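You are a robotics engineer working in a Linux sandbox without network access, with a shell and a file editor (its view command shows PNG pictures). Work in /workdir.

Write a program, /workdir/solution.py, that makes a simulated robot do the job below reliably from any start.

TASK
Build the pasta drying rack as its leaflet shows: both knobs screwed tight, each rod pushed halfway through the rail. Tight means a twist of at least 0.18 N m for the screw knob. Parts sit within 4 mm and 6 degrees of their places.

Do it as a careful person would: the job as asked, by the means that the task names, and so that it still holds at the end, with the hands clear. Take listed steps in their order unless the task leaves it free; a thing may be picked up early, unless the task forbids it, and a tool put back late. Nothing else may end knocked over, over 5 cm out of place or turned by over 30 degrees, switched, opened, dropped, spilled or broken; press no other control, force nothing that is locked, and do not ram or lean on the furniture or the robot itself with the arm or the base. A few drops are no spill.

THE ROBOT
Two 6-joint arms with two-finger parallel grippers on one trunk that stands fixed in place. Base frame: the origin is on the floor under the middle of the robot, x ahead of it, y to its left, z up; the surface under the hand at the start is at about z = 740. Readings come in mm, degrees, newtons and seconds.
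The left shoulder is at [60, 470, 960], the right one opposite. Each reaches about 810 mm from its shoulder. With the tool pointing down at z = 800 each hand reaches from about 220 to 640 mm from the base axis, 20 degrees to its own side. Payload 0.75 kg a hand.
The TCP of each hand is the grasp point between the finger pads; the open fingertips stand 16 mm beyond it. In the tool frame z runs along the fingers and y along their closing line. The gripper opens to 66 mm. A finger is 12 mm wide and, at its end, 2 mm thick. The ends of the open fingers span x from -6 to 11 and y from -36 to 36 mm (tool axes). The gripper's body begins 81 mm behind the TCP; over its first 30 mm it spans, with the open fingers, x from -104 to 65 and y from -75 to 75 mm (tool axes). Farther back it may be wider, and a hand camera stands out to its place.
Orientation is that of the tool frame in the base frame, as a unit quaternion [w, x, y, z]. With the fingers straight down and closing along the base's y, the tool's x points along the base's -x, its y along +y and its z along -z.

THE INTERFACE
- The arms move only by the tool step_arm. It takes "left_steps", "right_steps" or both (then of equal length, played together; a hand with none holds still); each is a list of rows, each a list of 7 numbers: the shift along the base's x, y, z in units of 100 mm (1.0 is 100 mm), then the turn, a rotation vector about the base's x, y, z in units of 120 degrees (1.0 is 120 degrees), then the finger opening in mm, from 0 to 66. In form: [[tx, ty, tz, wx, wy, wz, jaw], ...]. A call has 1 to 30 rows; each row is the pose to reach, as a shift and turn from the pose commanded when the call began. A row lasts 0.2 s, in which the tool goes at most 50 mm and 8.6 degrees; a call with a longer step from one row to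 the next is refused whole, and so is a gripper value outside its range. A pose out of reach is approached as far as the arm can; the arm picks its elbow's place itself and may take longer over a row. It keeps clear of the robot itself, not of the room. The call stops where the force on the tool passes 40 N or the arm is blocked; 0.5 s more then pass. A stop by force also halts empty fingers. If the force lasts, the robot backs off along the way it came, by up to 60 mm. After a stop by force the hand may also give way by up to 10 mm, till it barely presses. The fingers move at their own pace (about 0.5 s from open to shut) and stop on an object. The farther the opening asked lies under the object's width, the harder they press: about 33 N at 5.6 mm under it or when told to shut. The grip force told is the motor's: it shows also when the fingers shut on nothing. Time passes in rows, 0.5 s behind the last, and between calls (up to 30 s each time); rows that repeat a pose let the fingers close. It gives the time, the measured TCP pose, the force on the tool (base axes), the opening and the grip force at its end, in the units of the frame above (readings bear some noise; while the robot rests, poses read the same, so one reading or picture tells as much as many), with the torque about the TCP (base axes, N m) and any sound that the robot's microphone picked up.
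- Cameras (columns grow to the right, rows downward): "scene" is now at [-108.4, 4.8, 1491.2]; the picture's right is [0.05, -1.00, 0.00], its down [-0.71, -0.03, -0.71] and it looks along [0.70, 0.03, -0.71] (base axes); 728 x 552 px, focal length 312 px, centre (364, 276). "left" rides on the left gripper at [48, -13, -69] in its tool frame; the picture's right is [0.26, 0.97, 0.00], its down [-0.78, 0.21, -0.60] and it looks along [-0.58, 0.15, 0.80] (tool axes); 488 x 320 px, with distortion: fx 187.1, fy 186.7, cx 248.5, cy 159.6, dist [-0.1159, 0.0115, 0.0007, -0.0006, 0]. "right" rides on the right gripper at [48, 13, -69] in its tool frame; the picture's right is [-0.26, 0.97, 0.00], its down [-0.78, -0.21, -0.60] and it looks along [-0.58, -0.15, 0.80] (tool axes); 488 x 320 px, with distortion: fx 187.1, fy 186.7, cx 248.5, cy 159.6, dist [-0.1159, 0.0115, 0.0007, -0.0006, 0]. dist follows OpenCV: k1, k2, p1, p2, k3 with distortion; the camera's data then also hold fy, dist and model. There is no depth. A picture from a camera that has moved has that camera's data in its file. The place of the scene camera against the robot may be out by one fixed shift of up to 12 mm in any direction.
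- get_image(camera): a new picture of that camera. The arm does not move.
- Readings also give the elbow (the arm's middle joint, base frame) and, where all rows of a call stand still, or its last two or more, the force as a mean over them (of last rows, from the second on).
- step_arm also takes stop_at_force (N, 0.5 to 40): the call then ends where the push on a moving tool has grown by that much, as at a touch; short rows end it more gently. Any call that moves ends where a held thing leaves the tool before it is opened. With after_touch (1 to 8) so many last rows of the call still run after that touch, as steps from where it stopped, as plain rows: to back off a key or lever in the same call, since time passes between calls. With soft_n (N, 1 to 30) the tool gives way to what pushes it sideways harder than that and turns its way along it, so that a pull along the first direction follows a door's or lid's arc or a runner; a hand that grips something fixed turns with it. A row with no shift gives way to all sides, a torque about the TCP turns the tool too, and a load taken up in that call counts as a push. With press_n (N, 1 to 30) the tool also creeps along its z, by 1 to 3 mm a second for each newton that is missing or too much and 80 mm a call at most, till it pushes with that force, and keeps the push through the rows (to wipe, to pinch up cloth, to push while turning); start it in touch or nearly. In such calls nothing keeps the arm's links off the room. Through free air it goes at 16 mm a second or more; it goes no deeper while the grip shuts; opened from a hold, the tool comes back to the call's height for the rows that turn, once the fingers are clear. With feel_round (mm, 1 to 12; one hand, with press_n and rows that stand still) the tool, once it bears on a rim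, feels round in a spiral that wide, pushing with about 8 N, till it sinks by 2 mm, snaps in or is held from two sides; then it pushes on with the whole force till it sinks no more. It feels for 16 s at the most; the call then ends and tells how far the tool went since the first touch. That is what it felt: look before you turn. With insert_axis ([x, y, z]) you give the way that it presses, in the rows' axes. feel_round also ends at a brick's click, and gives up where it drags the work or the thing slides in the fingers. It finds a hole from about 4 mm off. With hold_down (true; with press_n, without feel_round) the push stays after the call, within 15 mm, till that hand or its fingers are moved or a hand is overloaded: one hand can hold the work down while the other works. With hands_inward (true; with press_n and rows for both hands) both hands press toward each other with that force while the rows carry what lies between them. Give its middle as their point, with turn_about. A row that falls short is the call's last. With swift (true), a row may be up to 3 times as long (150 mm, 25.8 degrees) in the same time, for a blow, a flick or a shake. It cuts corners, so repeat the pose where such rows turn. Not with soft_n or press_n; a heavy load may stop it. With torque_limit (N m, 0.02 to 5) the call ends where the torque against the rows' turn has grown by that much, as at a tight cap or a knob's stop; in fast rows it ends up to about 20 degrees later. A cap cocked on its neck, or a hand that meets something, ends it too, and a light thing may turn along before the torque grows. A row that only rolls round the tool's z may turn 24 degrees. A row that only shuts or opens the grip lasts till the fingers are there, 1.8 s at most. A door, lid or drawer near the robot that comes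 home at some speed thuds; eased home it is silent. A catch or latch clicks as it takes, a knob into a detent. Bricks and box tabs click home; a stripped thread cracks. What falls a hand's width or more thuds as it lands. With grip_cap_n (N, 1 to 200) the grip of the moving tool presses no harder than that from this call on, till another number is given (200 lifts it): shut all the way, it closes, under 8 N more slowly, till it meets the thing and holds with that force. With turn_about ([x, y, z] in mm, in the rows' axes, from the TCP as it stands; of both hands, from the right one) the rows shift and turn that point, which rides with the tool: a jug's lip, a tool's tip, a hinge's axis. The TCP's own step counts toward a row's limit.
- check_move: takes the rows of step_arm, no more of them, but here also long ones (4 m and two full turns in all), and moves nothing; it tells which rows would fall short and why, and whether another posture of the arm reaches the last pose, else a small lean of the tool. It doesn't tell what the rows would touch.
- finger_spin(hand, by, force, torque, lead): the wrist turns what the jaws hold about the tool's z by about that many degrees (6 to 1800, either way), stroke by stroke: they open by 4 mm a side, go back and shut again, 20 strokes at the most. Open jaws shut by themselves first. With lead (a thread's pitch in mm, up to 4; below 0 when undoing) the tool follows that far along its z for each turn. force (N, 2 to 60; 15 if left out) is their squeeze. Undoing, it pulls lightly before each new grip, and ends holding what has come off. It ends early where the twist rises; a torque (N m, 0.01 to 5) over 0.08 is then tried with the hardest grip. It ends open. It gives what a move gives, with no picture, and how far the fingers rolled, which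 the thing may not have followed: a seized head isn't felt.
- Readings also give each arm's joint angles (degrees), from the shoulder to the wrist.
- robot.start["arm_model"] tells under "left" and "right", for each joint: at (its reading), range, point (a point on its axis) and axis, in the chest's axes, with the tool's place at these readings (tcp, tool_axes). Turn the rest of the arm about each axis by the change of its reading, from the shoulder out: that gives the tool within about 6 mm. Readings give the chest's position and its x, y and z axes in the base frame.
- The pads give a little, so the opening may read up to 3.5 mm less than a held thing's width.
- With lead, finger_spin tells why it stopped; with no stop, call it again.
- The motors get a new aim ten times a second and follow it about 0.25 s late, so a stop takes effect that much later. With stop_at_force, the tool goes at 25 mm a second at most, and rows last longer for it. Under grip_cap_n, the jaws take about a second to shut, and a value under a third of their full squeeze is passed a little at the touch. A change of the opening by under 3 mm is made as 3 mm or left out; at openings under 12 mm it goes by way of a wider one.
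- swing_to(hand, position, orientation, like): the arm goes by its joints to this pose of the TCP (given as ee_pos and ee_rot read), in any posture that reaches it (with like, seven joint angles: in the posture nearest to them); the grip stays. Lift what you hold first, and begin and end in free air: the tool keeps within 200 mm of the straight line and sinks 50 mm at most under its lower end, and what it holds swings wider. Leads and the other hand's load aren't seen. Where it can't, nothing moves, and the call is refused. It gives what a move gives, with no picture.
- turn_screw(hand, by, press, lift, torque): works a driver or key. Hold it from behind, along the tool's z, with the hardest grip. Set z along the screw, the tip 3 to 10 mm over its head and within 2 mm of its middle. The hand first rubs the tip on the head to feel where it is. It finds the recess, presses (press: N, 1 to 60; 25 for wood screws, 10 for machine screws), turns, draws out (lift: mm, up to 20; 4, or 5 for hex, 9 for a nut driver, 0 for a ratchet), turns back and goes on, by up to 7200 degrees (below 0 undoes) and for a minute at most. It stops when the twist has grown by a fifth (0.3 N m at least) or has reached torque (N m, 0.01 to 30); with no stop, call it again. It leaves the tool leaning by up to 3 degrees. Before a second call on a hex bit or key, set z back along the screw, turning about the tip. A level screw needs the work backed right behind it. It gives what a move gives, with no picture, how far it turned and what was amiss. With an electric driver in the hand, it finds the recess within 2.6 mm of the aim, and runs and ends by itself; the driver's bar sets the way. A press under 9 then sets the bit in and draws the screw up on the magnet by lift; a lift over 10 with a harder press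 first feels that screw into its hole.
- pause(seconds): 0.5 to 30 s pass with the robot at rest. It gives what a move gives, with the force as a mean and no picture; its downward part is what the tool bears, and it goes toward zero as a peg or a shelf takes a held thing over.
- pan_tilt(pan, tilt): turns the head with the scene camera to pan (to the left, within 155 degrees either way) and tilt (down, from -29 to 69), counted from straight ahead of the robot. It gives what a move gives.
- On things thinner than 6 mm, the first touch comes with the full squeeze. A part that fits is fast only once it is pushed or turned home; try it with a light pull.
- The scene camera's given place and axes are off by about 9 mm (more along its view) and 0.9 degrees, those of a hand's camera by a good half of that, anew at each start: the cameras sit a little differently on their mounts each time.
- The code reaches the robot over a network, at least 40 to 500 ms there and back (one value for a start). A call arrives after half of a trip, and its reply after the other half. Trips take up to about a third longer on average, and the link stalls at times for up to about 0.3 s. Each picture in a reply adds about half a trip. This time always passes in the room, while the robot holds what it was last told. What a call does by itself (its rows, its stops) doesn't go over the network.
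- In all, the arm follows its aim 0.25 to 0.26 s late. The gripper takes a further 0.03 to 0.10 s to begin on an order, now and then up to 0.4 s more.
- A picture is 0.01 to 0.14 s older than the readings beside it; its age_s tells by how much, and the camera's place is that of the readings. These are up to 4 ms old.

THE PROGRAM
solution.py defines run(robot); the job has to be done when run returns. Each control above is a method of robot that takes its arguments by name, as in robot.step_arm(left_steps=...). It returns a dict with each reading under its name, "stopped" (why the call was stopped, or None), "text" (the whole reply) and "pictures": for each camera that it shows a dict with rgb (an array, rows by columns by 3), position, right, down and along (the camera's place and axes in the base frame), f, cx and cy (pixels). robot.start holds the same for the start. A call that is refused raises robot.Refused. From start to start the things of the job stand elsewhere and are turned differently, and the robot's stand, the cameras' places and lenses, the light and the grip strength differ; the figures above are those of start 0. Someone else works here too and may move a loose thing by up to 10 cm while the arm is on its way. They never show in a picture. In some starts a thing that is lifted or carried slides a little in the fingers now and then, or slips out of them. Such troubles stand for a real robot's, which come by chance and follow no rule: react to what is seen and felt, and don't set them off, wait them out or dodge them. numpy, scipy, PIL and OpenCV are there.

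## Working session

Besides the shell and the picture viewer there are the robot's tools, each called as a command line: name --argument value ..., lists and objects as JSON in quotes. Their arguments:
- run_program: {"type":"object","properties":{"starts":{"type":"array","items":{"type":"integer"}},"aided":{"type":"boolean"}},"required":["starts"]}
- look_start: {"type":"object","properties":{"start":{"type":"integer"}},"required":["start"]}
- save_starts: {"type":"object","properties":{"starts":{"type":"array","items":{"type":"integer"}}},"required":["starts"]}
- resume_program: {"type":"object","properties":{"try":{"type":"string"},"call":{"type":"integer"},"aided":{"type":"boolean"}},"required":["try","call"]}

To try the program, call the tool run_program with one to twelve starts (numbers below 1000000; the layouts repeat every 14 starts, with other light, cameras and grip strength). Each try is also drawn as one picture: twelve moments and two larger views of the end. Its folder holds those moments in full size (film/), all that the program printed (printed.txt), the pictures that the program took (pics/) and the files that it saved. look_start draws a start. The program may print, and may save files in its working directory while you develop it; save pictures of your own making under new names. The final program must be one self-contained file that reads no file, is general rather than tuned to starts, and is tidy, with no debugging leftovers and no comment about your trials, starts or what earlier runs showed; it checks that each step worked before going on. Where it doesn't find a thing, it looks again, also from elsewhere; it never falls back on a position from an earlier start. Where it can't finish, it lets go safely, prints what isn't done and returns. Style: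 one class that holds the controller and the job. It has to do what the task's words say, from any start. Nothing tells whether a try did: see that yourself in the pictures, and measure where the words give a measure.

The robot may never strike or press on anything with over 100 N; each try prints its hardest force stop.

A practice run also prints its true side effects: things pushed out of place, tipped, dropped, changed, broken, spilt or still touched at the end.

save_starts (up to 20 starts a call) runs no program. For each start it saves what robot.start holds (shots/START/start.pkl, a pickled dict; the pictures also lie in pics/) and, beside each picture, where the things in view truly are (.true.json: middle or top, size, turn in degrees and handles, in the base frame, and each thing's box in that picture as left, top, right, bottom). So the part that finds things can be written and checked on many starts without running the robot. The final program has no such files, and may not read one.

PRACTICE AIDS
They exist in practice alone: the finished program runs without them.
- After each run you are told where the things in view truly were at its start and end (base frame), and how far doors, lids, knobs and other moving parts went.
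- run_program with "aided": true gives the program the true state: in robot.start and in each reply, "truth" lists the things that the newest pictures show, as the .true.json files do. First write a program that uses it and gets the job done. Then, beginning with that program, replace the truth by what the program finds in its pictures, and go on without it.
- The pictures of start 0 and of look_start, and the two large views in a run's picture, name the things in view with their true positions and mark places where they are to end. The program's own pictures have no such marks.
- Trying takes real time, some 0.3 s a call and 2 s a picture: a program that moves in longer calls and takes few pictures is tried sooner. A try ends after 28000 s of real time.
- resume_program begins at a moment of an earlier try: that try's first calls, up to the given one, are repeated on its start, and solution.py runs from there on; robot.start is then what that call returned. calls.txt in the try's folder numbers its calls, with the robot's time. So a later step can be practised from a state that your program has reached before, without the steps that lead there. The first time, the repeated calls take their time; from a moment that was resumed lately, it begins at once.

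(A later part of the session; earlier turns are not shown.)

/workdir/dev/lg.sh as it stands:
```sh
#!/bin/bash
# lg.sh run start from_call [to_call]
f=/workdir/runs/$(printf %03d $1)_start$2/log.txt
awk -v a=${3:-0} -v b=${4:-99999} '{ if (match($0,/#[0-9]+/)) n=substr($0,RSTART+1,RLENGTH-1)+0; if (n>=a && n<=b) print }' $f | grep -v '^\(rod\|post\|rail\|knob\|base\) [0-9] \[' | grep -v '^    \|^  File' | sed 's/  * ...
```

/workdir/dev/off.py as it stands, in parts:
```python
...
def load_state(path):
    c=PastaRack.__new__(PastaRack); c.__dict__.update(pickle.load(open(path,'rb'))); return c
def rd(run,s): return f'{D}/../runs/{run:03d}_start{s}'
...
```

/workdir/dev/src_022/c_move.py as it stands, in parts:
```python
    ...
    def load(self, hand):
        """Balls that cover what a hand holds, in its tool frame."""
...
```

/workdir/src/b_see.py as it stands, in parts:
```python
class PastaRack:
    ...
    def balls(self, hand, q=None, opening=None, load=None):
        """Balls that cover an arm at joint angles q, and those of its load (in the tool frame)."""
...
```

```bash
cd /workdir; grep -a -h "TEXT" runs/02[023]_start*/log.txt | grep -a -v "torque grew" | sed 's/#[0-9]*//; s/[0-9.]\+/N/g' | sort | uniq -c | sort -rn | cut -c1-260 | head -20; grep -a -l "robot's body" runs/02*/log.txt; cd dev; cat > t51.py <<'E'
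from off import *
mv=pickle.load(open(rd(23,102)+'/moves.pkl','rb'))
c=load_state(rd(23,102)+'/ck_308.pkl')
for m in mv:
    if m[0]=='left' and np.abs(m[2]-m[3]).max()>8:
        q=m[3]; print(m[1],m[2],q)
        b=c.balls('left',q,66); tool=b[13:]; 
        d=np.linalg.norm(tool[:,None,:3]-b[None,:7,:3],axis=-1)-tool[:,None,3]-b[None,:7,3]
        r=np.linalg.norm(tool[:,:2]-[60,470],axis=1)-tool[:,3]; k=r.argmin()
        print('  upper arm gap',d.min(),np.unravel_index(d.argmin(),d.shape),'axis gap',r.min(),tool[k])
E
python3 t51.py | head -8
```

```text
    191     step_arm TEXT ['right hand out of reach, approached as far as the arm can: row N (row N: joint N at its end (N is at the shoulder); short by N mm and N degrees)']
     49     step_arm TEXT ['right hand out of reach, approached as far as the arm can: row N (row N: the arm is stretched; short by N mm and N degrees)']
     48     step_arm TEXT ["right hand out of reach, approached as far as the arm can: row N (row N: the arm would meet the robot's body; short by N mm and N degrees)"]
     42     step_arm TEXT ['right hand out of reach, approached as far as the arm can: row N (row N: joint N, N at its end (N is at the shoulder); short by N mm and N degrees)']
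     18     step_arm TEXT ['stops so far: N, the hardest at N N', 'stopped in row N (left hand): the force on the tool passed its limit at N N (the readings are from after the stop); the commanded pose is now the measured one']
     14     step_arm TEXT ["left hand out of reach, approached as far as the arm can: row N (row N: the arm would meet the robot's body; short by N mm and N degrees)"]
     12     step_arm TEXT ['left hand out of reach, approached as far as the arm can: row N (row N: joint N at its end (N is at the shoulder); short by N mm and N degrees)']
      8     step_arm TEXT ['left hand out of reach, approached as far as the arm can: row N (row N: the arm is stretched; short by N mm and N degrees)']
      7     step_arm TEXT ["right hand out of reach, approached as far as the arm can: row N (row N: the arm can't take that pose from this posture; short by N mm and N degrees)"]
      6     step_arm TEXT ['stops so far: N, the hardest at N N', 'stopped in row N (right hand): the arm was blocked; the commanded pose is now the measured one']
      5     step_arm TEXT ['stops so far: N, the hardest at N N', 'stopped in row N (right hand): the force on the tool passed its limit at N N (the readings are from after the stop); the commanded pose is now the measured one']
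      3     swing_to TEXT ['stops so far: N, the hardest at N N', 'stopped (right hand): the force on the tool passed its limit at N N (the readings are from after the stop); the commanded pose is now the measured one']
      3     step_arm TEXT ['stopped in row N (right hand): the held thing left the tool; the commanded pose is now the measured one']
      3     step_arm TEXT ['right hand out of reach, approached as far as the arm can: row N (row N: joint N, N, N at its end (N is at the shoulder); short by N mm and N degrees)']
      2     step_arm TEXT ['the left upper arm leant on something, up to N N']
      1     swing_to TEXT ['the left upper arm leant on something, up to N N', 'stops so far: N, the hardest at N N', 'stopped (left hand): the arm was blocked (upper arm on something outside); the commanded pose is now the measured one']
      1     swing_to TEXT ['the left upper arm leant on something, up to N N', 'hardest press of base, trunk or arm so far: N N', 'stops so far: N, the hardest at N N', 'stopped (left hand): the arm was blocked (upper arm on something outside); the commanded p
      1     swing_to TEXT ['stopped (left hand): the held thing left the tool; the commanded pose is now the measured one']
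      1     step_arm TEXT ['the left upper arm leant on something, up to N N', 'hardest press of base, trunk or arm so far: N N', 'stops so far: N, the hardest at N N', 'stopped in row N (left hand): the arm was blocked (upper arm on something outside); the co
      1     step_arm TEXT ['stops so far: N, the hardest at N N', 'stopped in row N (left hand): the arm was blocked; the commanded pose is now the measured one']
runs/022_start23/log.txt
runs/022_start27/log.txt
runs/023_start102/log.txt
runs/023_start104/log.txt
runs/023_start105/log.txt
runs/023_start109/log.txt
[  9.93 -20.78  89.58   0.2   89.75   0.29] [ 89.87   6.91 126.95 -73.84  81.94  64.03] [ 69.9    2.01 151.84 -38.93 101.26  61.71]
  upper arm gap 22.881959239348888 (np.int64(55), np.int64(0)) axis gap 71.07866295249961 [114.33 396.9  966.87  20.  ]
[ 70.06   2.04 152.05 -38.95 101.39  61.68] [ 88.55  -3.43 145.19 -96.91  70.63 104.03] [ 69.99   2.1  152.13 -39.02 101.31  61.71]
  upper arm gap 21.54698247617719 (np.int64(55), np.int64(0)) axis gap 69.74336214067301 [113.86 398.21 966.76  20.  ]
[ 70.09   2.08 152.14 -38.95 101.41  61.69] [  54.79   -5.49  159.87 -165.86   52.53  -38.74] [ 70.02   2.18 152.22 -39.03 101.39  61.71]
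  upper arm gap 21.125627218974074 (np.int64(55), np.int64(0)) axis gap 69.32134264403528 [113.67 398.6  966.74  20.  ]
[ 70.09   2.29 152.38 -39.1  101.46  61.72] [ 47.1   13.89  82.85   0.12  83.94 144.6 ] [-68.57 -28.03 137.22   0.97  77.71 -39.08]
  upper arm gap 83.13068410254223 (np.int64(43), np.int64(0)) axis gap 118.32530972604195 [  91.54  604.68 1051.38   20.  ]
```

```bash
cd /workdir; for d in runs/022_start23 runs/022_start27 runs/023_start1*; do n=$(grep -a -n "TEXT" $d/log.txt | grep -a -v "torque grew\|held thing left" | head -1 | cut -d: -f1); [ -n "$n" ] && { echo "## $d"; sed -n "$((n-2)),$((n+2))p" $d/log.txt | sed 's/  */ /g' | cut -c1-250; }; done
```

```text
## runs/022_start23
 #584 drive right t=1021.3 (2.5) at [ 237.4 -355.8 1073.4] err [-1.4 1. 1. ] dq [ 0.7 -0.2 -0.2 -0.4 0.1 0.7] F [5.2, 1.4, 2.8] w 66.1 
 #585 look right dcam [ 0.1 0. 0. -0. 0. 0. ] base1:112/125 rod1:22/24 rod6:24/32 rail1:54/55 post1:24/26 knob1:55/64 knob2:49/61
 #586 step_arm TEXT ["right hand out of reach, approached as far as the arm can: row 13 (row 13: the arm would meet the robot's body; short by 1.0 mm and 3.0 degrees)"]
 #586 drive right t=1025.1 (3.8) at [ 87.7 -371. 945.3] err [ 19.7 -32.3 1.6] dq [-47.2 -1.7 -9.1 21.4 0.4 -46.1] F [-0.5, 0.4, 3.5] w 66.1 
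 #587 look right dcam [ 0. 0. 0. -0. 0. 0.] 
## runs/022_start27
 #85 drive right t=264.8 (4.0) at [ 666.3 -344. 894.8] err [ -0.6 -1.9 -16.6] dq [-0.1 3.6 -4.2 -0.2 2.2 0.4] F [5.6, 0.9, -0.1] w 66.0 
 #86 look right dcam [ 0. 0. -0. 0. -0. -0.] post1:14/95! base1:0/103w27! knob1:7/59w22! rail1:14/84w35!
 #87 step_arm TEXT ['stops so far: 1', 'stopped in row 8 (right hand): the arm was blocked; the commanded pose is now the measured one']
 #88 drive right t=269.1 (4.3) at [ 576.1 -365.6 862.7] err [-11.7 -1.9 2.3] dq [-0.1 -2. 2.8 -0.1 -0.3 -0.3] F [0.9, 0.7, -5.3] w 66.0 STOPPED
 #89 drive right t=274.3 (5.2) at [487.9 -82.8 935.2] err [-2.5 -1.7 1. ] dq [ 0.1 -0.5 0.4 -0.5 0.4 0.3] F [-5.3, -4.8, 0.8] w 66.0 
## runs/023_start102
 #320 drive right t=558.5 (4.4) at [348.1 153. 999.3] err [ 0.9 -0.1 1.5] dq [ 0. -0.1 -0. -0.5 -0.1 0.6] F [-4.6, -10.4, -0.5] w 30.1 
 #321 look right dcam [-0. 0. -0. -0. 0. 0.] knob1:35/60
 #322 step_arm TEXT ["left hand out of reach, approached as far as the arm can: row 17 (row 17: the arm would meet the robot's body; short by 6.0 mm and 4.0 degrees)"]
 #322 drive left t=564.7 (6.2) at [190.8 467.1 953.7] err [-57.8 291.1 -28.7] dq [-20. -4.9 24.9 34.9 19.3 -2.3] F [0.4, -2.1, 2.5] w 65.5 
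 #323 drive right t=566.1 (1.4) at [346.4 153.2 984.3] err [-0.7 0.3 0.2] dq [ 0. 0.1 -0.2 0.2 0.3 -0.3] F [0.8, 3.9, 3.5] w 30.1 
## runs/023_start104
## runs/023_start105
## runs/023_start109
 #631 drive left t=878.7 (1.5) at [429.3 447.4 816.7] err [-0.9 -0.5 0.5] dq [ 0.1 -0.1 -0.1 -0.1 0.4 -0.1] F [0.2, -0.1, -5.7] w 10.5 
 #632 look left dcam [ 0. 0. -0. -0. 0. -0.] rod2:24/28
 #634 step_arm TEXT ["left hand out of reach, approached as far as the arm can: row 7 (row 7: the arm can't take that pose from this posture; short by 9.0 mm and 1.0 degrees)"]
 #635 drive left t=891.2 (12.5) at [ 44.2 461.3 1439. ] err [-148.2 300. 509.5] dq [-35.3 -65.8 -40.6 1.9 17.5 -49.8] F [2.6, -2.6, -3.7] w 10.5 
 #636 look left dcam [ 0. -0. -0. -0. 0. -0.] rod2:24/28M(2.8mm,2.7d)sed: invalid option -- '1'
Usage: sed [OPTION]... {script-only-if-no-other-script} [input-file]...

  -n, --quiet, --silent
                 suppress automatic printing of pattern space
      --debug
                 annotate program execution
  -e script, --expression=script
                 add the script to the commands to be executed
  -f script-file, --file=script-file
                 add the contents of script-file to the commands to be executed
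  --follow-symlinks
                 follow symlinks when processing in place
  -i[SUFFIX], --in-place[=SUFFIX]
                 edit files in place (makes backup if SUFFIX supplied)
  -l N, --line-length=N
                 specify the desired line-wrap length for the 'l' command
  --posix
                 disable all GNU extensions.
  -E, -r, --regexp-extended
                 use extended regular expressions in the script
                 (for portability use POSIX -E).
  -s, --separate
                 consider files as separate rather than as a single,
                 continuous long stream.
      --sandbox
                 operate in sandbox mode (disable e/r/w commands).
  -u, --unbuffered
                 load minimal amounts of data from the input files and flush
                 the output buffers more often
  -z, --null-data
                 separate lines by NUL characters
      --help     display this help and exit
      --version  output version information and exit

If no -e, --expression, -f, or --file option is given, then the first
non-option argument is taken as the sed script to interpret.  All
remaining arguments are names of input files; if no input files are
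specified, then the standard input is read.

GNU sed home page: <https://www.gnu.org/software/sed/>.
General help using GNU software: <https://www.gnu.org/gethelp/>.
sed: invalid option -- '1'
Usage: sed [OPTION]... {script-only-if-no-other-script} [input-file]...

  -n, --quiet, --silent
                 suppress automatic printing of pattern space
      --debug
                 annotate program execution
  -e script, --expression=script
                 add the script to the commands to be executed
  -f script-file, --file=script-file
                 add the contents of script-file to the commands to be executed
  --follow-symlinks
                 follow symlinks when processing in place
  -i[SUFFIX], --in-place[=SUFFIX]
                 edit files in place (makes backup if SUFFIX supplied)
  -l N, --line-length=N
                 specify the desired line-wrap length for the 'l' command
  --posix
                 disable all GNU extensions.
  -E, -r, --regexp-extended
                 use extended regular expressions in the script
                 (for portability use POSIX -E).
  -s, --separate
                 consider files as separate rather than as a single,
                 continuous long stream.
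      --sandbox
                 operate in sandbox mode (disable e/r/w commands).
  -u, --unbuffered
                 load minimal amounts of data from the input files and flush
                 the output buffers more often
  -z, --null-data
                 separate lines by NUL characters
      --help     display this help and exit
      --version  output version information and exit

If no -e, --expression, -f, or --file option is given, then the first
non-option argument is taken as the sed script to interpret.  All
remaining arguments are names of input files; if no input files are
specified, then the standard input is read.

GNU sed home page: <https://www.gnu.org/software/sed/>.
General help using GNU software: <https://www.gnu.org/gethelp/>.
```

```bash
cd /workdir; dev/lg.sh 23 109 622 645 | cut -c1-240; cd dev; cat > t52.py <<'E'
from off import *
for run,st in ((23,109),(22,23),(23,104),(23,105)):
    mv=pickle.load(open(rd(run,st)+'/moves.pkl','rb')); k=0
    for m in mv:
        if np.abs(m[2]-m[3]).max()>8 and k<2: print(st,m[0],m[1].round(),m[2].round(),m[3].round()); k+=1
E
python3 t52.py; for s in 104 105; do grep -a -n "TEXT" ../runs/023_start$s/log.txt | grep -a -v "torque grew" | head -3 | cut -c1-250; done
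```

```text
 #622 look right dcam [0 0 0 0 0 0] base1:11/11 rail1:28/28 rod7:69/72
 final [-0.4 -0.3 -1.1 -0.2 -0.5 -0.1] [0.6 0.3]
== CHECKPOINT set_rod call 622 t=865.6
 #623 drive left t=870.6 (5.0) at [425.7 447.3 841.8] err [-0.9 -0.2 -3.4] dq [-0.1 0.3 0.5 0.3 -0.8 -0.2] F [1.5, -0.4, 1.9] w 65.5 
 #624 look left dcam [0.3 0.2 0.1 0 0.1 0] rod2:91/95
 #625 drive left t=872.2 (1.6) at [430.9 451.2 799.4] err [0.6 2.1 1.9] dq [-0.3 -0.3 0.1 -0.2 -0.1 0] F [1.1, 0.6, 3.7] w 21.4 
 #626 look left dcam [0.1 0 0 0 0 -0] rod2:74/77
 #627 drive left t=873.5 (1.3) at [431.9 449.9 781.5] err [0.5 0.2 -0.1] dq [0 0 0 0 -0.1 0.1] F [-0.8, 2.0, 2.8] w 21.4 
 #628 drive left t=874.9 (1.4) at [432.3 449.5 765.8] err [-0.5 -0.7 0.1] dq [0.1 -0.1 0.1 0.1 -0.1 0.1] F [-0.7, 1.0, 2.2] w 21.4 
 #630 drive left t=877.2 (1.4) at [430.2 447.8 781.2] err [-1.9 -1.7 0.7] dq [0.3 -0.2 0.1 0 0.4 -0.1] F [3.2, -0.9, -4.8] w 10.5 
 #631 drive left t=878.7 (1.5) at [429.3 447.4 816.7] err [-0.9 -0.5 0.5] dq [0.1 -0.1 -0.1 -0.1 0.4 -0.1] F [0.2, -0.1, -5.7] w 10.5 
 #632 look left dcam [0 0 0 0 0 -0] rod2:24/28
 #634 step_arm TEXT ["left hand out of reach, approached as far as the arm can: row 7 (row 7: the arm can't take that pose from this posture; short by 9.0 mm and 1.0 degrees)"]
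 #635 drive left t=891.2 (12.5) at [44.2 461.3 1439] err [-148.2 300 509.5] dq [-35.3 -65.8 -40.6 1.9 17.5 -49.8] F [2.6, -2.6, -3.7] w 10.5 
 #636 look left dcam [0 0 0 0 0 -0] rod2:24/28M(2.8mm,2.7d)
 #637 drive right t=893.7 (2.5) at [265.9 55.9 1152.3] err [1.8 -1 -1.3] dq [-0.2 0.1 -0.3 -0.7 0.6 1.2] F [-2.7, -7.1, -2.9] w 65.9 
 #638 step_arm TEXT ['left hand out of reach, approached as far as the arm can: row 6 (row 6: the arm is stretched; short by 14.0 mm and 2.0 degrees)', 'the left forearm leant on something, up to 18 N', 'stops so far: 1', 'stopped in row 7 
 #639 drive left t=896.6 (2.9) at [-20.7 582.3 1633.3] err [-226.6 422.7 703.3] dq [-15.5 -40.1 -98.8 -3.1 16 -68.5] F [-2.2, 2.7, 1.7] w 10.5 STOPPED
 #640 look left dcam [0 0 0 0 0 -0] rod2:20/28M(0.6mm,2.7d)
 #641 look right dcam [0 0 0 0 0 0] rail1:31/31 post2:26/28
 #641 look right dcam [0 0 0 0 0 -0] 
 #642 drive right t=899.4 (2.8) at [239.7 114 1199.3] err [1.9 -1.3 1.6] dq [-0.1 0.1 -0.7 -0.8 0.9 0.4] F [-4.0, -10.9, -6.3] w 65.9 
 #643 look right dcam [0 0 0 0 0 -0] 
 #643 look right dcam [0 0 0 0 0 -0] 
 #644 drive right t=900.9 (1.5) at [242.1 107.1 1195.8] err [1.5 -1.5 3.3] dq [-0.1 -0.2 -0.4 -0.6 0.4 0.6] F [4.4, 10.7, 4.1] w 65.9 
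 #645 look right dcam [-0.1 0.1 0 -0.1 0 0.1] rod2:71/85(3.1mm,0.9d)
 offset [-497 259.5 804.1 -26.5 -123.8 -33.7] sd [3.36, 3.06]
109 left [  3.  17. 119.  -1.  40.  34.] [ 65.  -6. 124.   4.  51.  61.] [ 30. -72.  83.   6.  68.  11.]
109 left [ 30. -72.  83.   6.  68.  11.] [ 65.  -6. 123.   1.  49.  63.] [ 49. -46.  25.  -2.  65.  -6.]
23 right [  0. -33. 125.  33.  92.  -8.] [153. -27. 155. -36.  90. 141.] [106. -29. 146. -15.  90.  95.]
23 right [106. -29. 146. -15.  90.  95.] [ 55.  18.  56.  -5. 108.  31.] [ 70.  10. 103.  -0. 125.  58.]
104 right [ 21.  41.  76.  66. 103.  42.] [  82.    9.  149. -131.   62.  162.] [ 87.   5. 120.  19.  90.  70.]
104 right [ 87.   6. 120.  19.  90.  70.] [ 34.  -2. 136.  84.  40. -60.] [ 70.   8. 141.  41.  95.  64.]
105 right [ 89.  61.  36. -79.  65. -64.] [ 10. -20.  90.   0.  90.   0.] [115.  36.  62. -84.  79. -53.]
105 right [115.  35.  62. -84.  80. -53.] [ 46.  45.  70.  14.  35. -28.] [115.  35.  61. -84.  80. -53.]
1:   #2 step_arm TEXT ['right hand out of reach, approached as far as the arm can: row 3 (row 3: the arm is stretched; short by 8.0 mm and 0.0 degrees)']
227:   #220 step_arm TEXT ['stopped in row 5 (right hand): the held thing left the tool; the commanded pose is now the measured one']
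502:   #524 step_arm TEXT ["right hand out of reach, approached as far as the arm can: row 12 (row 12: the arm would meet the robot's body; short by 33.0 mm and 6.0 degrees)"]
1:   #2 step_arm TEXT ['right hand out of reach, approached as far as the arm can: row 1 (row 1: the arm is stretched; short by 28.0 mm and 0.0 degrees)']
222:   #205 step_arm TEXT ["right hand out of reach, approached as far as the arm can: row 10 (row 10: the arm would meet the robot's body; short by 22.0 mm and 1.0 degrees)"]
223:   #206 step_arm TEXT ["right hand out of reach, approached as far as the arm can: row 1 (row 1: the arm would meet the robot's body; short by 19.0 mm and 5.0 degrees)"]
```

```bash
cd /workdir; dev/lg.sh 23 104 504 560 | cut -c1-220
```

```text
 #504 look right dcam [0.1 -0.1 0 0 0 0] base1:69/71 rail1:39/41 post1:18/19 post2:57/65 rod1:58/66(1.6mm,0.5d)
 final [0.3 -1.1 -0.4 0 -0.6 -0.1] [0.6 0.3]
== CHECKPOINT set_rod call 504 t=1100.1
 #505 drive left t=1107.5 (7.4) at [460.2 398.5 845] err [-0.2 -0.7 0.1] dq [0.2 0 0 -0.2 0.1 0.4] F [1.4, -0.2, 2.8] w 66.0 
 #506 look left dcam [0 0.3 -0.1 0 -0.1 -0.1] base1:15/20M(3.6mm,0.7d) rod3:83/93
 #507 drive left t=1110.2 (2.7) at [464 398.1 798.1] err [-0.6 0 1.2] dq [0.1 -0.2 0.1 -0.2 0.1 0.1] F [1.3, 0.7, 3.5] w 22.1 
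 #508 look left dcam [-0.2 -0.3 0.1 0 0 -0] rod3:57/58
 #509 drive left t=1112.6 (2.4) at [464.4 398 781.3] err [-1.5 0.2 0.2] dq [0.1 -0.2 0.2 -0.2 0.1 0.2] F [-0.7, -0.6, 3.1] w 22.1 
 #510 drive left t=1114.0 (1.4) at [464.2 398.1 780.6] err [-1.7 0.3 -0.5] dq [0.1 -0.1 0.2 -0.2 0.1 0.2] F [-5.0, 0.1, 1.9] w 22.1 
 #511 drive left t=1115.4 (1.4) at [465.3 397.3 780.6] err [-0.6 -0.6 -0.4] dq [0.1 0 0.2 0.1 -0.2 -0.2] F [-2.5, 0.3, 2.8] w 22.1 
 #512 drive left t=1117.2 (1.8) at [465.2 397.3 764.7] err [-2.1 -0.1 -0.5] dq [0 -0.1 0.4 0.2 -0.2 -0.3] F [-3.1, -0.5, 3.3] w 22.1 
 #513 drive left t=1118.6 (1.4) at [467 397.7 764.2] err [-0.3 0.2 -1] dq [0 0.2 -0.1 0.1 0.2 0.1] F [-7.2, 0.7, 1.9] w 22.1 
 #515 drive left t=1121.7 (1.7) at [468.1 398.1 780] err [0.3 0.5 1.1] dq [-0.1 -0.1 -0.1 -0.1 0.2 0.5] F [-1.0, 0.3, -4.8] w 7.8 
 #516 drive left t=1123.7 (2.0) at [468.3 398.4 816.3] err [0.2 0.2 1.3] dq [0 -0.1 -0.1 0 0.2 0] F [-0.4, 0.7, -5.1] w 7.8 
 #517 look left dcam [0 0 0 0 0 -0] 
 #517 look left dcam [0 0 0 0 0 -0] 
 #518 drive left t=1129.3 (5.6) at [158.5 -2.2 925.8] err [1.2 0.2 -1.8] dq [-0.2 0.3 -0.2 0 0.1 -0] F [-1.8, 8.3, -0.6] w 7.8 
 #519 look left dcam [0.2 0.2 0.1 -0.1 0.1 -0] base1:16/21(1.8mm,0.3d) rod3:12/15!
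 #519 look left dcam [0 0 0 0 0 0] rod3:14/15!
 #520 drive right t=1136.4 (7.1) at [402.5 -154.8 963.9] err [-0.5 -1.1 0.6] dq [-0.1 -0.2 0.2 -0.2 0.1 0.2] F [-11.2, -3.0, 1.3] w 66.0 
 #521 drive left t=1138.0 (1.6) at [170.5 -6.1 925.9] err [0.5 -0.1 -1.6] dq [-0.1 0 0.4 0 -0.6 -0.1] F [-3.0, 8.7, -0.6] w 7.8 
 #522 look left dcam [0.1 0 0 0 0 -0] base1:20/24 rod3:15/15!
 #522 look left dcam [0 0 0 0 0 0] rod3:14/15!
 #523 look right dcam [0.5 -0.2 0.4 0 0 -0.1] base1:30/31(1.8mm,0.3d) rail1:129/129(1.9mm,0.3d) post1:33/33(2.0mm,0.3d) post2:54/61(1.8mm,0.4d) rod3:30/30M(1.1mm,9.2d)
 #524 step_arm TEXT ["right hand out of reach, approached as far as the arm can: row 12 (row 12: the arm would meet the robot's body; short by 33.0 mm and 6.0 degrees)"]
 #525 drive right t=1147.7 (9.7) at [3.8 -244.4 930.3] err [-239.7 -110.6 1.5] dq [4.9 -3.2 -29.3 150.3 28.6 -92] F [-0.4, -7.2, 0.4] w 66.0 
 #526 look right dcam [0 0 0 0 0 0] 
 #526 look right dcam [0 0 0 0 0 0] 
 #527 step_arm TEXT ["right hand out of reach, approached as far as the arm can: row 7 (row 7: the arm would meet the robot's body; short by 8.0 mm and 3.0 degrees)"]
 #528 drive right t=1153.5 (5.8) at [-23.1 -313.7 932.6] err [-314.7 -154.6 -9.8] dq [35.9 10 4.9 -42.9 54.8 124] F [1.6, 6.3, -3.5] w 66.0 
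 #529 look right dcam [0 0 0 0 0 -0] 
 #529 look right dcam [0 0 0 0 0 -0] 
 offset [-136.4 0.2 -2.2 -0.4 9.2 -0.4] sd [4.74, 2.98]
 #530 drive left t=1156.2 (2.7) at [179.8 -11 922.6] err [0.6 -1 1.5] dq [-0.1 -0.2 0 0 -0.3 -0.6] F [2.7, -9.7, -1.0] w 7.8 
 #531 look left dcam [0.1 -0.1 0 0 0.1 -0] base1:48/73 rod3:14/15
 #532 look right dcam [0 0 0 0 0 -0] 
 #532 look right dcam [0 0 0 0 0 -0] 
 #533 step_arm TEXT ["right hand out of reach, approached as far as the arm can: row 2 (row 2: the arm would meet the robot's body; short by 4.0 mm and 1.0 degrees)"]
 #534 drive right t=1163.5 (7.3) at [77.7 -284.1 1083] err [-197.9 -136.1 20.4] dq [33.1 9.4 -17.1 -7.4 87.5 129.9] F [1.1, -0.7, -6.0] w 66.0 
 #535 look right dcam [0 0 0 0 0 0] 
 #535 look right dcam [0 0 0 0 0 0] 
 #536 step_arm TEXT ['right hand out of reach, approached as far as the arm can: row 13 (row 13: joint 6 at its end (1 is at the shoulder); short by 9.0 mm and 4.0 degrees)']
 #537 step_arm TEXT ['right hand out of reach, approached as far as the arm can: row 3 (row 3: joint 5 at its end (1 is at the shoulder); short by 24.0 mm and 8.0 degrees)']
 #537 drive right t=1170.1 (6.6) at [-74.3 -385.3 1109.1] err [-323.2 -200.3 145.5] dq [-14 -41.6 -7.7 -97.9 99.7 186.9] F [-0.8, 2.4, 3.6] w 66.0 
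 #538 look right dcam [0 0 0 0 0 -0] 
 #538 look right dcam [0 0 0 0 0 -0] 
 offset [-128.1 -1.9 4.1 -0.5 -0.3 -0.5] sd [2.24, 2.97]
 #539 drive left t=1173.1 (3.0) at [188.1 -13 921.4] err [-2.9 -0.8 0.7] dq [0.1 -0.3 0.3 0.7 -0.4 -0] F [-4.4, 8.4, -0.2] w 7.8 
 #540 look left dcam [0.1 0 0 0 0 -0] base1:42/73 rod3:14/15
 #541 look right dcam [0 0 0 0 0 0] 
 #541 look right dcam [0 0 0 0 0 0] 
 #542 step_arm TEXT ['right hand out of reach, approached as far as the arm can: row 2 (row 2: joint 6 at its end (1 is at the shoulder); short by 23.0 mm and 6.0 degrees)']
 #543 step_arm TEXT ['right hand out of reach, approached as far as the arm can: row 3 (row 3: joint 5 at its end (1 is at the shoulder); short by 7.0 mm and 3.0 degrees)']
 #544 step_arm TEXT ['right hand out of reach, approached as far as the arm can: row 7 (row 7: joint 6 at its end (1 is at the shoulder); short by 15.0 mm and 8.0 degrees)']
 #544 drive right t=1180.9 (7.8) at [-96.2 -324.2 1115.1] err [-296.4 -182.2 139.4] dq [2.2 -0.5 -26.2 165.2 70.3 240.8] F [0.4, -7.5, -3.3] w 66.0 
 #545 look right dcam [0 0 0 0 0 -0] 
 #545 look right dcam [0 0 0 0 0 -0] 
 #546 step_arm TEXT ['right hand out of reach, approached as far as the arm can: row 4 (row 4: joint 5 at its end (1 is at the shoulder); short by 5.0 mm and 3.0 degrees)']
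 #547 step_arm TEXT ['right hand out of reach, approached as far as the arm can: row 1 (row 1: joint 5, 6 at its end (1 is at the shoulder); short by 14.0 mm and 5.0 degrees)']
 #547 drive right t=1185.5 (4.6) at [-152.5 -358.3 1142.9] err [-412.1 -200.1 118.7] dq [45.1 19.2 -7.1 120.6 101.6 142.4] F [0.7, -0.8, 1.7] w 66.0 
 #548 look right dcam [0 0 0 0 0 -0] 
 #548 look right dcam [0 0 0 0 0 -0] 
 offset [-116 -1.6 0.3 -0.5 0.7 0] sd [2.05, 2.97]
 #550 drive left t=1189.9 (2.4) at [226.4 -19.7 920] err [0.3 0.3 -0.4] dq [-0.3 -0.2 0.4 0.6 -0.6 -0.4] F [-2.9, 8.2, -2.0] w 8.1 
 #551 look left dcam [-0.1 0 -0.2 0 0 0] base1:69/91 post2:16/17 rod3:14/15
 #552 look right dcam [0 0 0 0 0 -0] 
 #552 look right dcam [0 0 0 0 0 -0] 
 #553 step_arm TEXT ['right hand out of reach, approached as far as the arm can: row 2 (row 2: joint 6 at its end (1 is at the shoulder); short by 23.0 mm and 8.0 degrees)']
 #554 step_arm TEXT ['right hand out of reach, approached as far as the arm can: row 1 (row 1: joint 6 at its end (1 is at the shoulder); short by 17.0 mm and 6.0 degrees)']
 #554 drive right t=1195.3 (5.4) at [-177.3 -366.4 1142.3] err [-511.6 -202.2 157.1] dq [90.2 -9.4 10.4 13.1 57.2 32.6] F [-2.6, 6.6, -1.4] w 66.0 
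 #555 look right dcam [0 0 0 0 0 -0] 
 #555 look right dcam [0 0 0 0 0 -0] 
 #556 step_arm TEXT ['right hand out of reach, approached as far as the arm can: row 4 (row 4: joint 6 at its end (1 is at the shoulder); short by 34.0 mm and 8.0 degrees)']
 #557 step_arm TEXT ['right hand out of reach, approached as far as the arm can: row 6 (row 6: joint 6 at its end (1 is at the shoulder); short by 23.0 mm and 6.0 degrees)']
 #557 drive right t=1201.4 (6.1) at [-167.1 -357.6 1173.2] err [-539.5 -171.4 237] dq [94.4 -31.9 2.8 -3.1 43.1 131.2] F [-4.2, 6.6, 0.8] w 66.0 
 #558 look right dcam [0 0 0 0 0 -0] 
 #558 look right dcam [0 0 0 0 0 -0] 
 offset [-78.8 -0.6 -0.6 -0.5 0.6 0.2] sd [1.9, 3.94]
 #559 drive left t=1204.6 (3.2) at [262.4 -28 919.2] err [0.8 -0.3 -0.8] dq [-0.3 0.2 -0.3 0.7 0.1 -0.5] F [-2.5, 7.5, -0.5] w 8.1 
 #560 look left dcam [0 -0.2 -0.1 -0.1 0 -0] base1:61/86 post1:22/22 post2:14/14 rod3:14/16
```

View /workdir/runs/023_start104/film.png

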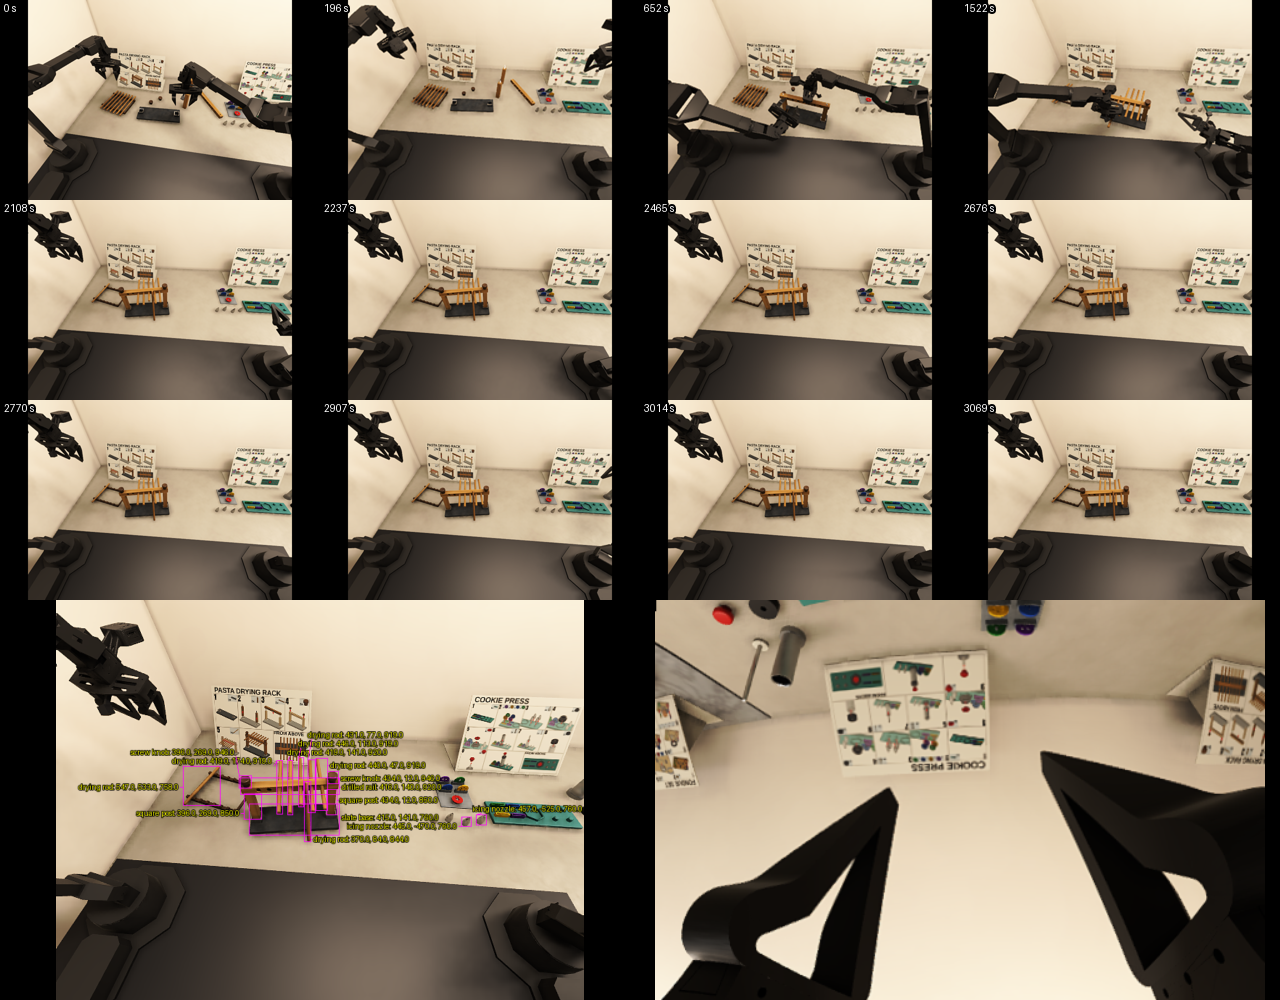

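```bash
cd /workdir; dev/lg.sh 23 111 114 260 | grep -v "look scene" | sed 's/dq \[[^]]*\] //; s/dcam \[[^]]*\] //; s/rod[0-9]:[^ ]* //g' | cut -c1-200 | head -150
```

```text
 #114 look left base1:69/73
== CHECKPOINT move_base call 114 t=213.0
== CHECKPOINT set_post call 114 t=213.0
 #116 drive right t=222.0 (9.0) at [476.6 -190.3 922.9] err [0.7 0.3 -0.5] F [-6.2, -6.6, 0.4] w 65.7 
 #117 look right rail1:120/129 post2:79/79 post1:0/71w70!
SETBACK the post 1 is not where it was
== CHECKPOINT recover call 117 t=222.0
 #119 drive left t=227.0 (3.7) at [361.3 417.8 1178.9] err [0.7 0 -1] F [-0.4, 0.7, -5.1] w 65.5 
 #121 drive right t=231.2 (3.4) at [365.9 -413.6 1185.1] err [0.6 1.6 1.5] F [6.2, 2.4, 4.1] w 65.7 
== CHECKPOINT scan call 121 t=231.2
 #123 look left 
 #124 drive left t=233.8 (2.6) at [348 266.1 1109] err [-0.6 1 -1.7] F [-5.4, 3.3, -3.9] w 65.5 
 #125 look left base1:113/116 knob1:55/64 knob2:50/61
 #126 drive left t=237.9 (4.1) at [45.4 34.2 927.8] err [1.1 0.2 -1.5] F [0.0, -1.6, 2.8] w 65.5 
 #127 look left base1:95/149 rail1:90/94 post2:84/94 knob2:24/41
 #128 drive left t=242.3 (4.4) at [342.6 50.2 1125.6] err [0.6 1.1 1.1] F [-0.9, 1.7, -5.6] w 65.5 
 #129 look left base1:176/191w6 knob2:15/15
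 #130 drive left t=246.4 (4.1) at [360.2 418.6 1180.5] err [-0.1 0.5 1] F [5.8, -2.1, 5.8] w 65.5 
 #131 look right 
 #132 drive right t=251.3 (4.9) at [117.2 14.9 994] err [0.2 0 4.2] F [0.0, 0.0, 3.2] w 65.7 
 #133 look right base1:130/164 rail1:93/99 post2:107/107 knob1:57/66 knob2:55/64
 #134 drive right t=254.5 (3.2) at [93.5 -179.6 934.8] err [0.1 -1.1 -2] F [-2.9, 7.3, -2.2] w 65.7 
 #135 look right base1:144/167 rail1:73/75 post2:64/71 knob1:58/65 knob2:54/64
 #136 drive right t=259.4 (4.9) at [248.7 -373.5 1130.3] err [0.8 0.4 2.3] F [5.8, 1.6, 2.5] w 65.7 
 #137 look right base1:143/148 rail1:78/78 post2:106/106 knob1:53/58 knob2:55/58
 #138 drive right t=261.5 (2.1) at [366.9 -411.8 1180.7] err [0.9 2.5 -3.5] F [-5.5, -2.1, -4.8] w 65.7 
 search post 0/1 in 3.9s
 search post 1/1 in 6.6s [644.5 -145.1 753 -105]
 #140 drive right t=275.4 (13.9) at [280 -104.8 900.4] err [2.4 -4.2 -2.6] F [0.8, 0.1, 4.1] w 65.7 
 #141 look right base1:120/125 rail1:78/102 post1:104/106 post2:103/106 knob2:16/18
 #142 drive right t=282.1 (6.7) at [296.9 -123.8 934.4] err [2.9 0 1.2] F [2.8, 6.9, -1.8] w 65.7 
 #143 look right base1:109/110 rail1:59/73 post1:94/94(0.9mm,0.2d) knob2:44/47
 #145 drive right t=291.2 (9.1) at [365.3 -415.3 1185.6] err [-1.1 -1.2 2.3] F [0.8, 1.8, -4.4] w 65.7 
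== CHECKPOINT set_post call 145 t=291.2
 #146 drive right t=296.4 (5.2) at [509.3 -251.4 828.8] err [-1.3 -0.6 -1.4] F [-1.4, -0.8, 2.6] w 65.7 
 #147 look right base1:39/40 rail1:31/33 post1:69/69
 #148 drive right t=298.1 (1.7) at [527.8 -236.1 787] err [-1.6 -0.5 -1.6] F [-5.5, -2.7, 3.2] w 49.6 
 #149 look right base1:3/18! rail1:41/41 post1:53/53
 #150 drive right t=299.7 (1.6) at [534.8 -231.5 773.3] err [-1.1 -0.9 -1.4] F [-6.1, -3.2, 4.4] w 49.6 
 #151 drive right t=301.2 (1.5) at [542.9 -226.3 761.7] err [0.7 -0.7 0.9] F [-6.3, -2.5, 3.7] w 49.6 
 #153 drive right t=304.2 (1.4) at [544.1 -223.5 777.3] err [0.7 1.6 0.5] F [7.3, 2.7, -7.5] w 25.1 
 #154 step_arm TEXT ['stopped in row 5 (right hand): the held thing left the tool; the commanded pose is now the measured one']
 #155 drive right t=307.1 (2.9) at [543 -225.1 809.6] err [-1 -1.6 -2.7] F [4.6, 2.6, -3.3] w 0.0 STOPPED
SETBACK the post 1 has slipped out
== CHECKPOINT recover call 155 t=307.1
 #159 drive right t=311.6 (1.5) at [536.9 -230.9 828.8] err [1.4 0.4 1.1] F [7.6, 4.0, -4.4] w 13.9 
 #160 drive right t=313.2 (1.6) at [524.9 -239.8 856] err [-0.1 0.5 1.3] F [8.1, 3.4, -4.8] w 13.9 
 #161 drive right t=318.6 (5.4) at [367 -415.4 1182.5] err [0.2 -1.4 -0.7] F [1.2, 0.5, -2.6] w 66.0 
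== CHECKPOINT scan call 161 t=318.6
 #163 look left 
 #164 drive left t=325.6 (7.0) at [142.3 85.1 985.3] err [0.1 0.3 -2.5] F [-1.1, -0.9, 1.4] w 65.5 
 #165 look left base1:122/165 knob1:55/65 knob2:53/63
 #166 drive left t=331.5 (5.9) at [311.7 417.7 1122.1] err [-1.8 -0.6 0.6] F [5.3, -0.9, 5.9] w 65.5 
 #167 look left base1:146/150 rail1:68/79 post2:87/97 knob1:45/66 knob2:55/65
 #168 drive left t=334.6 (3.1) at [531.7 344.2 1174.1] err [3.4 0.6 0.9] F [-12.3, 5.1, -10.5] w 65.5 
 #169 look left base1:156/158 knob1:58/64 knob2:58/65
 #170 drive left t=339.9 (5.3) at [361.2 419.7 1180.1] err [1.2 0.7 1.5] F [5.9, -1.9, 6.8] w 65.5 
 #171 look right 
 #172 drive right t=344.3 (4.4) at [393.9 -532.9 1125.1] err [0.5 1 1.2] F [0.9, 1.1, 2.6] w 66.0 
 #173 look right base1:146/146 rail1:119/119 post2:106/106 knob1:52/59 knob2:51/62
 #174 drive right t=350.8 (6.5) at [158.8 24.6 1063.7] err [-1.3 0.8 1.1] F [0.1, -9.0, -2.4] w 66.0 
 #175 look right base1:187/190 rail1:36/40 post2:45/47 knob1:53/64 knob2:53/59
 #177 drive right t=361.5 (10.7) at [302.6 -103.5 1084.2] err [-0.3 0.5 0.1] F [-1.0, 2.3, -4.4] w 66.0 
 #178 look right base1:155/156 rail1:116/118 post2:105/106 knob1:34/44 knob2:49/50
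 #179 drive right t=364.8 (3.3) at [368.8 -414.3 1182.6] err [2.1 -0.4 -0.9] F [6.1, 1.7, 5.6] w 66.0 
 search post 0/1 in 4.0s
 search post 1/1 in 8.1s [527.5 -237.5 753 29.9]
 #181 drive right t=379.8 (15.0) at [390.3 -173.7 968.8] err [-3.5 -2.8 0.7] F [-5.8, -6.9, -1.3] w 66.0 
 #182 look right base1:142/143 rail1:8/18w5! post1:105/108(1.4mm,0.2d) post2:73/73 knob2:44/50
 #183 drive right t=384.5 (4.7) at [383.8 -155 892.5] err [-0.3 0.4 -0.8] F [0.6, 0.6, 2.8] w 66.0 
 #184 look right base1:168/168 post1:84/89 post2:14/14 knob2:43/48
 #185 drive right t=388.1 (3.6) at [366 -413.4 1184.7] err [-0.5 0.7 1.1] F [2.3, 0.0, -4.6] w 66.0 
== CHECKPOINT set_post call 185 t=388.1
== CHECKPOINT relocate post 1 call 185 t=388.1
SETBACK the post 1 is out of reach
== CHECKPOINT recover call 185 t=388.1
== CHECKPOINT scan call 187 t=389.9
 search base 1/1 in 1.2s [364.2 39.5 740 81.4]
 #189 look left 
 #190 drive left t=395.1 (5.2) at [261 77.5 1077.1] err [-1.4 1 3.3] F [-3.1, 9.9, -4.5] w 65.5 
 #191 look left base1:187/190(5.1mm,0.3d)
 #192 drive left t=398.6 (3.5) at [299.9 336.4 1090.4] err [-0.5 0.1 -0.5] F [7.0, -1.3, 3.2] w 65.5 
 #193 look left base1:127/127(1.8mm,0.1d)
 #194 drive left t=403.8 (5.2) at [422.2 300.1 1090.1] err [-1.3 0.3 -0.1] F [-8.3, 1.4, -3.2] w 65.5 
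 #195 look left base1:200/206(1.5mm,0.3d)
 #196 drive left t=408.7 (4.9) at [359.1 421.2 1175.5] err [0.4 0.8 -1.5] F [1.0, 0.8, -5.8] w 65.5 
 #197 look right 
 #198 drive right t=411.9 (3.2) at [139.1 -199.9 1100.4] err [1.2 1.4 -1] F [1.2, 0.2, 1.2] w 66.0 
 #199 look right base1:158/162(2.1mm,0.1d)
 #200 drive right t=415.1 (3.2) at [124.2 -113.7 985.1] err [1.1 2 0.7] F [-0.2, 1.0, 3.3] w 66.0 
 #201 look right base1:137/146(1.4mm,0.1d)
 #202 drive right t=419.3 (4.2) at [367.2 -272.2 1110.7] err [-0.1 0.8 0.7] F [-6.4, -0.1, -3.9] w 66.0 
 #203 look right base1:201/201
 #204 drive right t=424.2 (4.9) at [367.7 -412.1 1181.4] err [0.2 0.9 -0.6] F [1.8, 0.9, -3.8] w 66.0 
 search rod 7/7 in 4.2s [523.1 255.6 758 -1.3] [522.9 285.2 758 -0.9] [523.9 316 758 178.8] [524.9 346.2 758 178.9] [525.8 376.5 758 178.7] [527.7 437.8 758 -1.2] [526.7 407.1 758 178.8]
 search rail 1/1 in 4.4s [726.9 -308.2 752 -1.1]
 search post 1/2 in 5.4s [751.2 -160.4 740 61.4]
 search knob 2/2 in 4.4s [319.3 -175.8 740 -176.4] [419.8 -306.7 740 0.8]
 search post 0/1 in 4.4s
 search post 1/1 in 6.8s [646.4 -142.6 753 -105.3]
 #206 drive left t=454.6 (30.4) at [542.9 355.9 993.2] err [1.4 -3.9 0.9] F [-16.8, 2.9, -5.6] w 65.5 
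 #207 look left base1:129/130 knob1:28/40(1.9mm,0.3d) knob2:24/29(1.2mm,0.1d)
 #208 drive left t=459.3 (4.7) at [516.8 375.8 915.3] err [-0.9 0.9 -0.5] F [10.0, -2.6, -0.2] w 65.5 
 #209 look left base1:149/149 rail1:34/58(2.8mm,0.1d) post2:69/108w14!(1.4mm,0.0d) knob1:18/27(1.0mm,0.3d) knob2:47/67(1.4mm,0.6d)
 #210 drive left t=463.3 (4.0) at [399.6 383.7 916.8] err [-0.2 1.1 -0.2] F [8.8, -1.5, 0.5] w 65.5 
 #211 look left base1:105/125 post1:23/24(3.4mm,2.4d) knob1:35/46
 #212 drive left t=466.4 (3.1) at [357.1 422.8 1174.8] err [-1.5 0.6 -2.5] F [1.2, 0.4, -4.3] w 65.5 
 #213 drive right t=470.2 (3.8) at [301.3 -230.5 930.3] err [-1.7 -0.7 -3.8] F [-0.8, 0.0, 3.9] w 66.0 
 #214 look right base1:138/138 rail1:25/28(1.8mm,0.1d) post1:106/106(2.1mm,1.6d) post2:103/106(1.0mm,0.5d) knob1:47/58(1.2mm,2.3d)
 #215 drive right t=476.3 (6.1) at [263.6 68.1 948.4] err [-0.2 -0.1 2.4] F [-1.9, -14.3, -2.2] w 66.0 
 #216 look right base1:160/162 rail1:122/126 post1:61/61(0.9mm,0.2d) post2:87/87 knob1:53/61
 #219 drive right t=491.1 (14.8) at [583.9 -316.2 943.6] err [0.5 -1.2 -0.7] F [7.9, 1.2, -2.9] w 66.0 
 #220 look right base1:134/140 rail1:40/43 post2:90/90 knob1:37/51(0.9mm,0.3d) knob2:51/59(2.2mm,0.2d)
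 #221 drive right t=497.1 (6.0) at [372.1 -411.8 1182.4] err [3.1 -1.1 0.1] F [6.4, -0.3, 4.3] w 66.0 
== CHECKPOINT set_post call 221 t=497.1
 #222 drive right t=502.5 (5.4) at [509.3 -245.8 828.5] err [-2.5 0.9 -1.6] F [-1.1, -0.7, 3.4] w 66.0 
 #223 look right base1:40/41 rail1:32/34 post2:69/69
 #224 drive right t=504.3 (1.8) at [532 -232.6 789] err [1.3 -0.3 0.5] F [-6.2, -2.5, 3.0] w 49.9 
 #225 look right base1:6/21! rail1:40/40 post2:57/57
 #226 drive right t=505.9 (1.6) at [537.5 -227.8 774.7] err [0.3 -0.5 0] F [-5.7, -2.9, 3.6] w 49.9 
 #227 drive right t=507.3 (1.4) at [544.8 -223.2 761.5] err [1.3 -0.8 0.7] F [-6.3, -2.8, 4.5] w 49.9 
 #229 drive right t=509.9 (1.5) at [543.7 -220.5 775.8] err [-1.2 1.3 -0.8] F [7.6, 2.9, -6.7] w 25.2 
 #230 drive right t=511.5 (1.6) at [539.4 -219.7 807.4] err [-4.3 0.8 -3.4] F [2.3, 0.5, -4.8] w 25.2 
 #231 look right base1:33/40 rail1:56/56 post2:40/45(1.8mm,1.1d)
 #233 drive right t=519.3 (7.8) at [390.9 150.1 938] err [1.2 -0.5 -1.4] F [-6.0, -10.8, 0.7] w 25.1 
 #234 look right post2:31/32M(15.0mm,7.0d)
 #235 drive left t=524.5 (5.2) at [321.4 206.8 877.8] err [-1.7 -2.9 -1.5] F [-0.6, -0.4, 1.7] w 65.5 
 #236 drive right t=525.8 (1.3) at [392 148.5 924.3] err [2.4 -1.5 -0] F [1.1, -1.0, 2.7] w 25.1 
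 #237 look right post2:34/35M(15.3mm,7.5d)
 #238 look left base1:70/72 rail1:63/79 post2:64/74(1.0mm,0.3d)
 #239 drive left t=532.3 (6.5) at [428.8 207.7 821.3] err [0 -0.6 -0.3] F [-9.1, 1.8, 1.3] w 65.5 
 #240 look left base1:48/48 post2:30/37(1.0mm,0.2d)
 offset [-17.8 -3.1 36.3 0 8.1 -0.6] sd [0.5, 0.41]
 #241 drive right t=534.0 (1.7) at [391.1 148.7 919.9] err [2.2 0.1 7.9] F [0.8, 1.1, 5.5] w 25.1 
 #242 look right post2:30/35M(20.9mm,9.5d)
 #243 look left base1:48/48 post2:31/37(1.7mm,0.3d)
 offset [-18.6 -3.6 34.5 -0.4 8.8 -0.4] sd [0.65, 0.72]
 #244 drive right t=536.9 (2.9) at [391 148.6 918.1] err [2.1 1.3 19] F [-1.2, -0.5, 11.1] w 25.1 
 #245 look right post2:30/39M(21.7mm,9.4d)
 #246 look left base1:45/45 post2:27/37(1.9mm,1.2d)
 offset [-17.9 -3.6 35.1 -0.4 8.7 0.5] sd [0.67, 0.82]
 #247 drive right t=539.3 (2.4) at [391.6 146.6 927.4] err [0 -1.1 -0.7] F [7.9, 9.7, -6.7] w 25.1 
 #248 drive right t=540.4 (1.1) at [390 146.9 916.8] err [1.4 -0.3 -1.9] F [-5.7, -9.0, 3.8] w 25.2 
 #249 look right post2:29/41M(16.5mm,7.4d)
 #250 look left base1:44/44 post2:26/37(1.5mm,1.0d)
 offset [-18.1 -2.6 35.3 -0.1 8.4 -1.1] sd [0.68, 0.88]
 #251 drive right t=542.6 (2.2) at [388.6 148.2 914.4] err [0 1.4 8.5] F [-3.6, -6.3, 8.7] w 25.2 
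 #252 look right post2:26/39w7M(20.4mm,9.2d)
 #253 look left base1:47/47 post2:28/37(2.1mm,0.9d)
 offset [-17.8 -1.9 35.4 -0.7 8.9 0.9] sd [0.65, 0.85]
```

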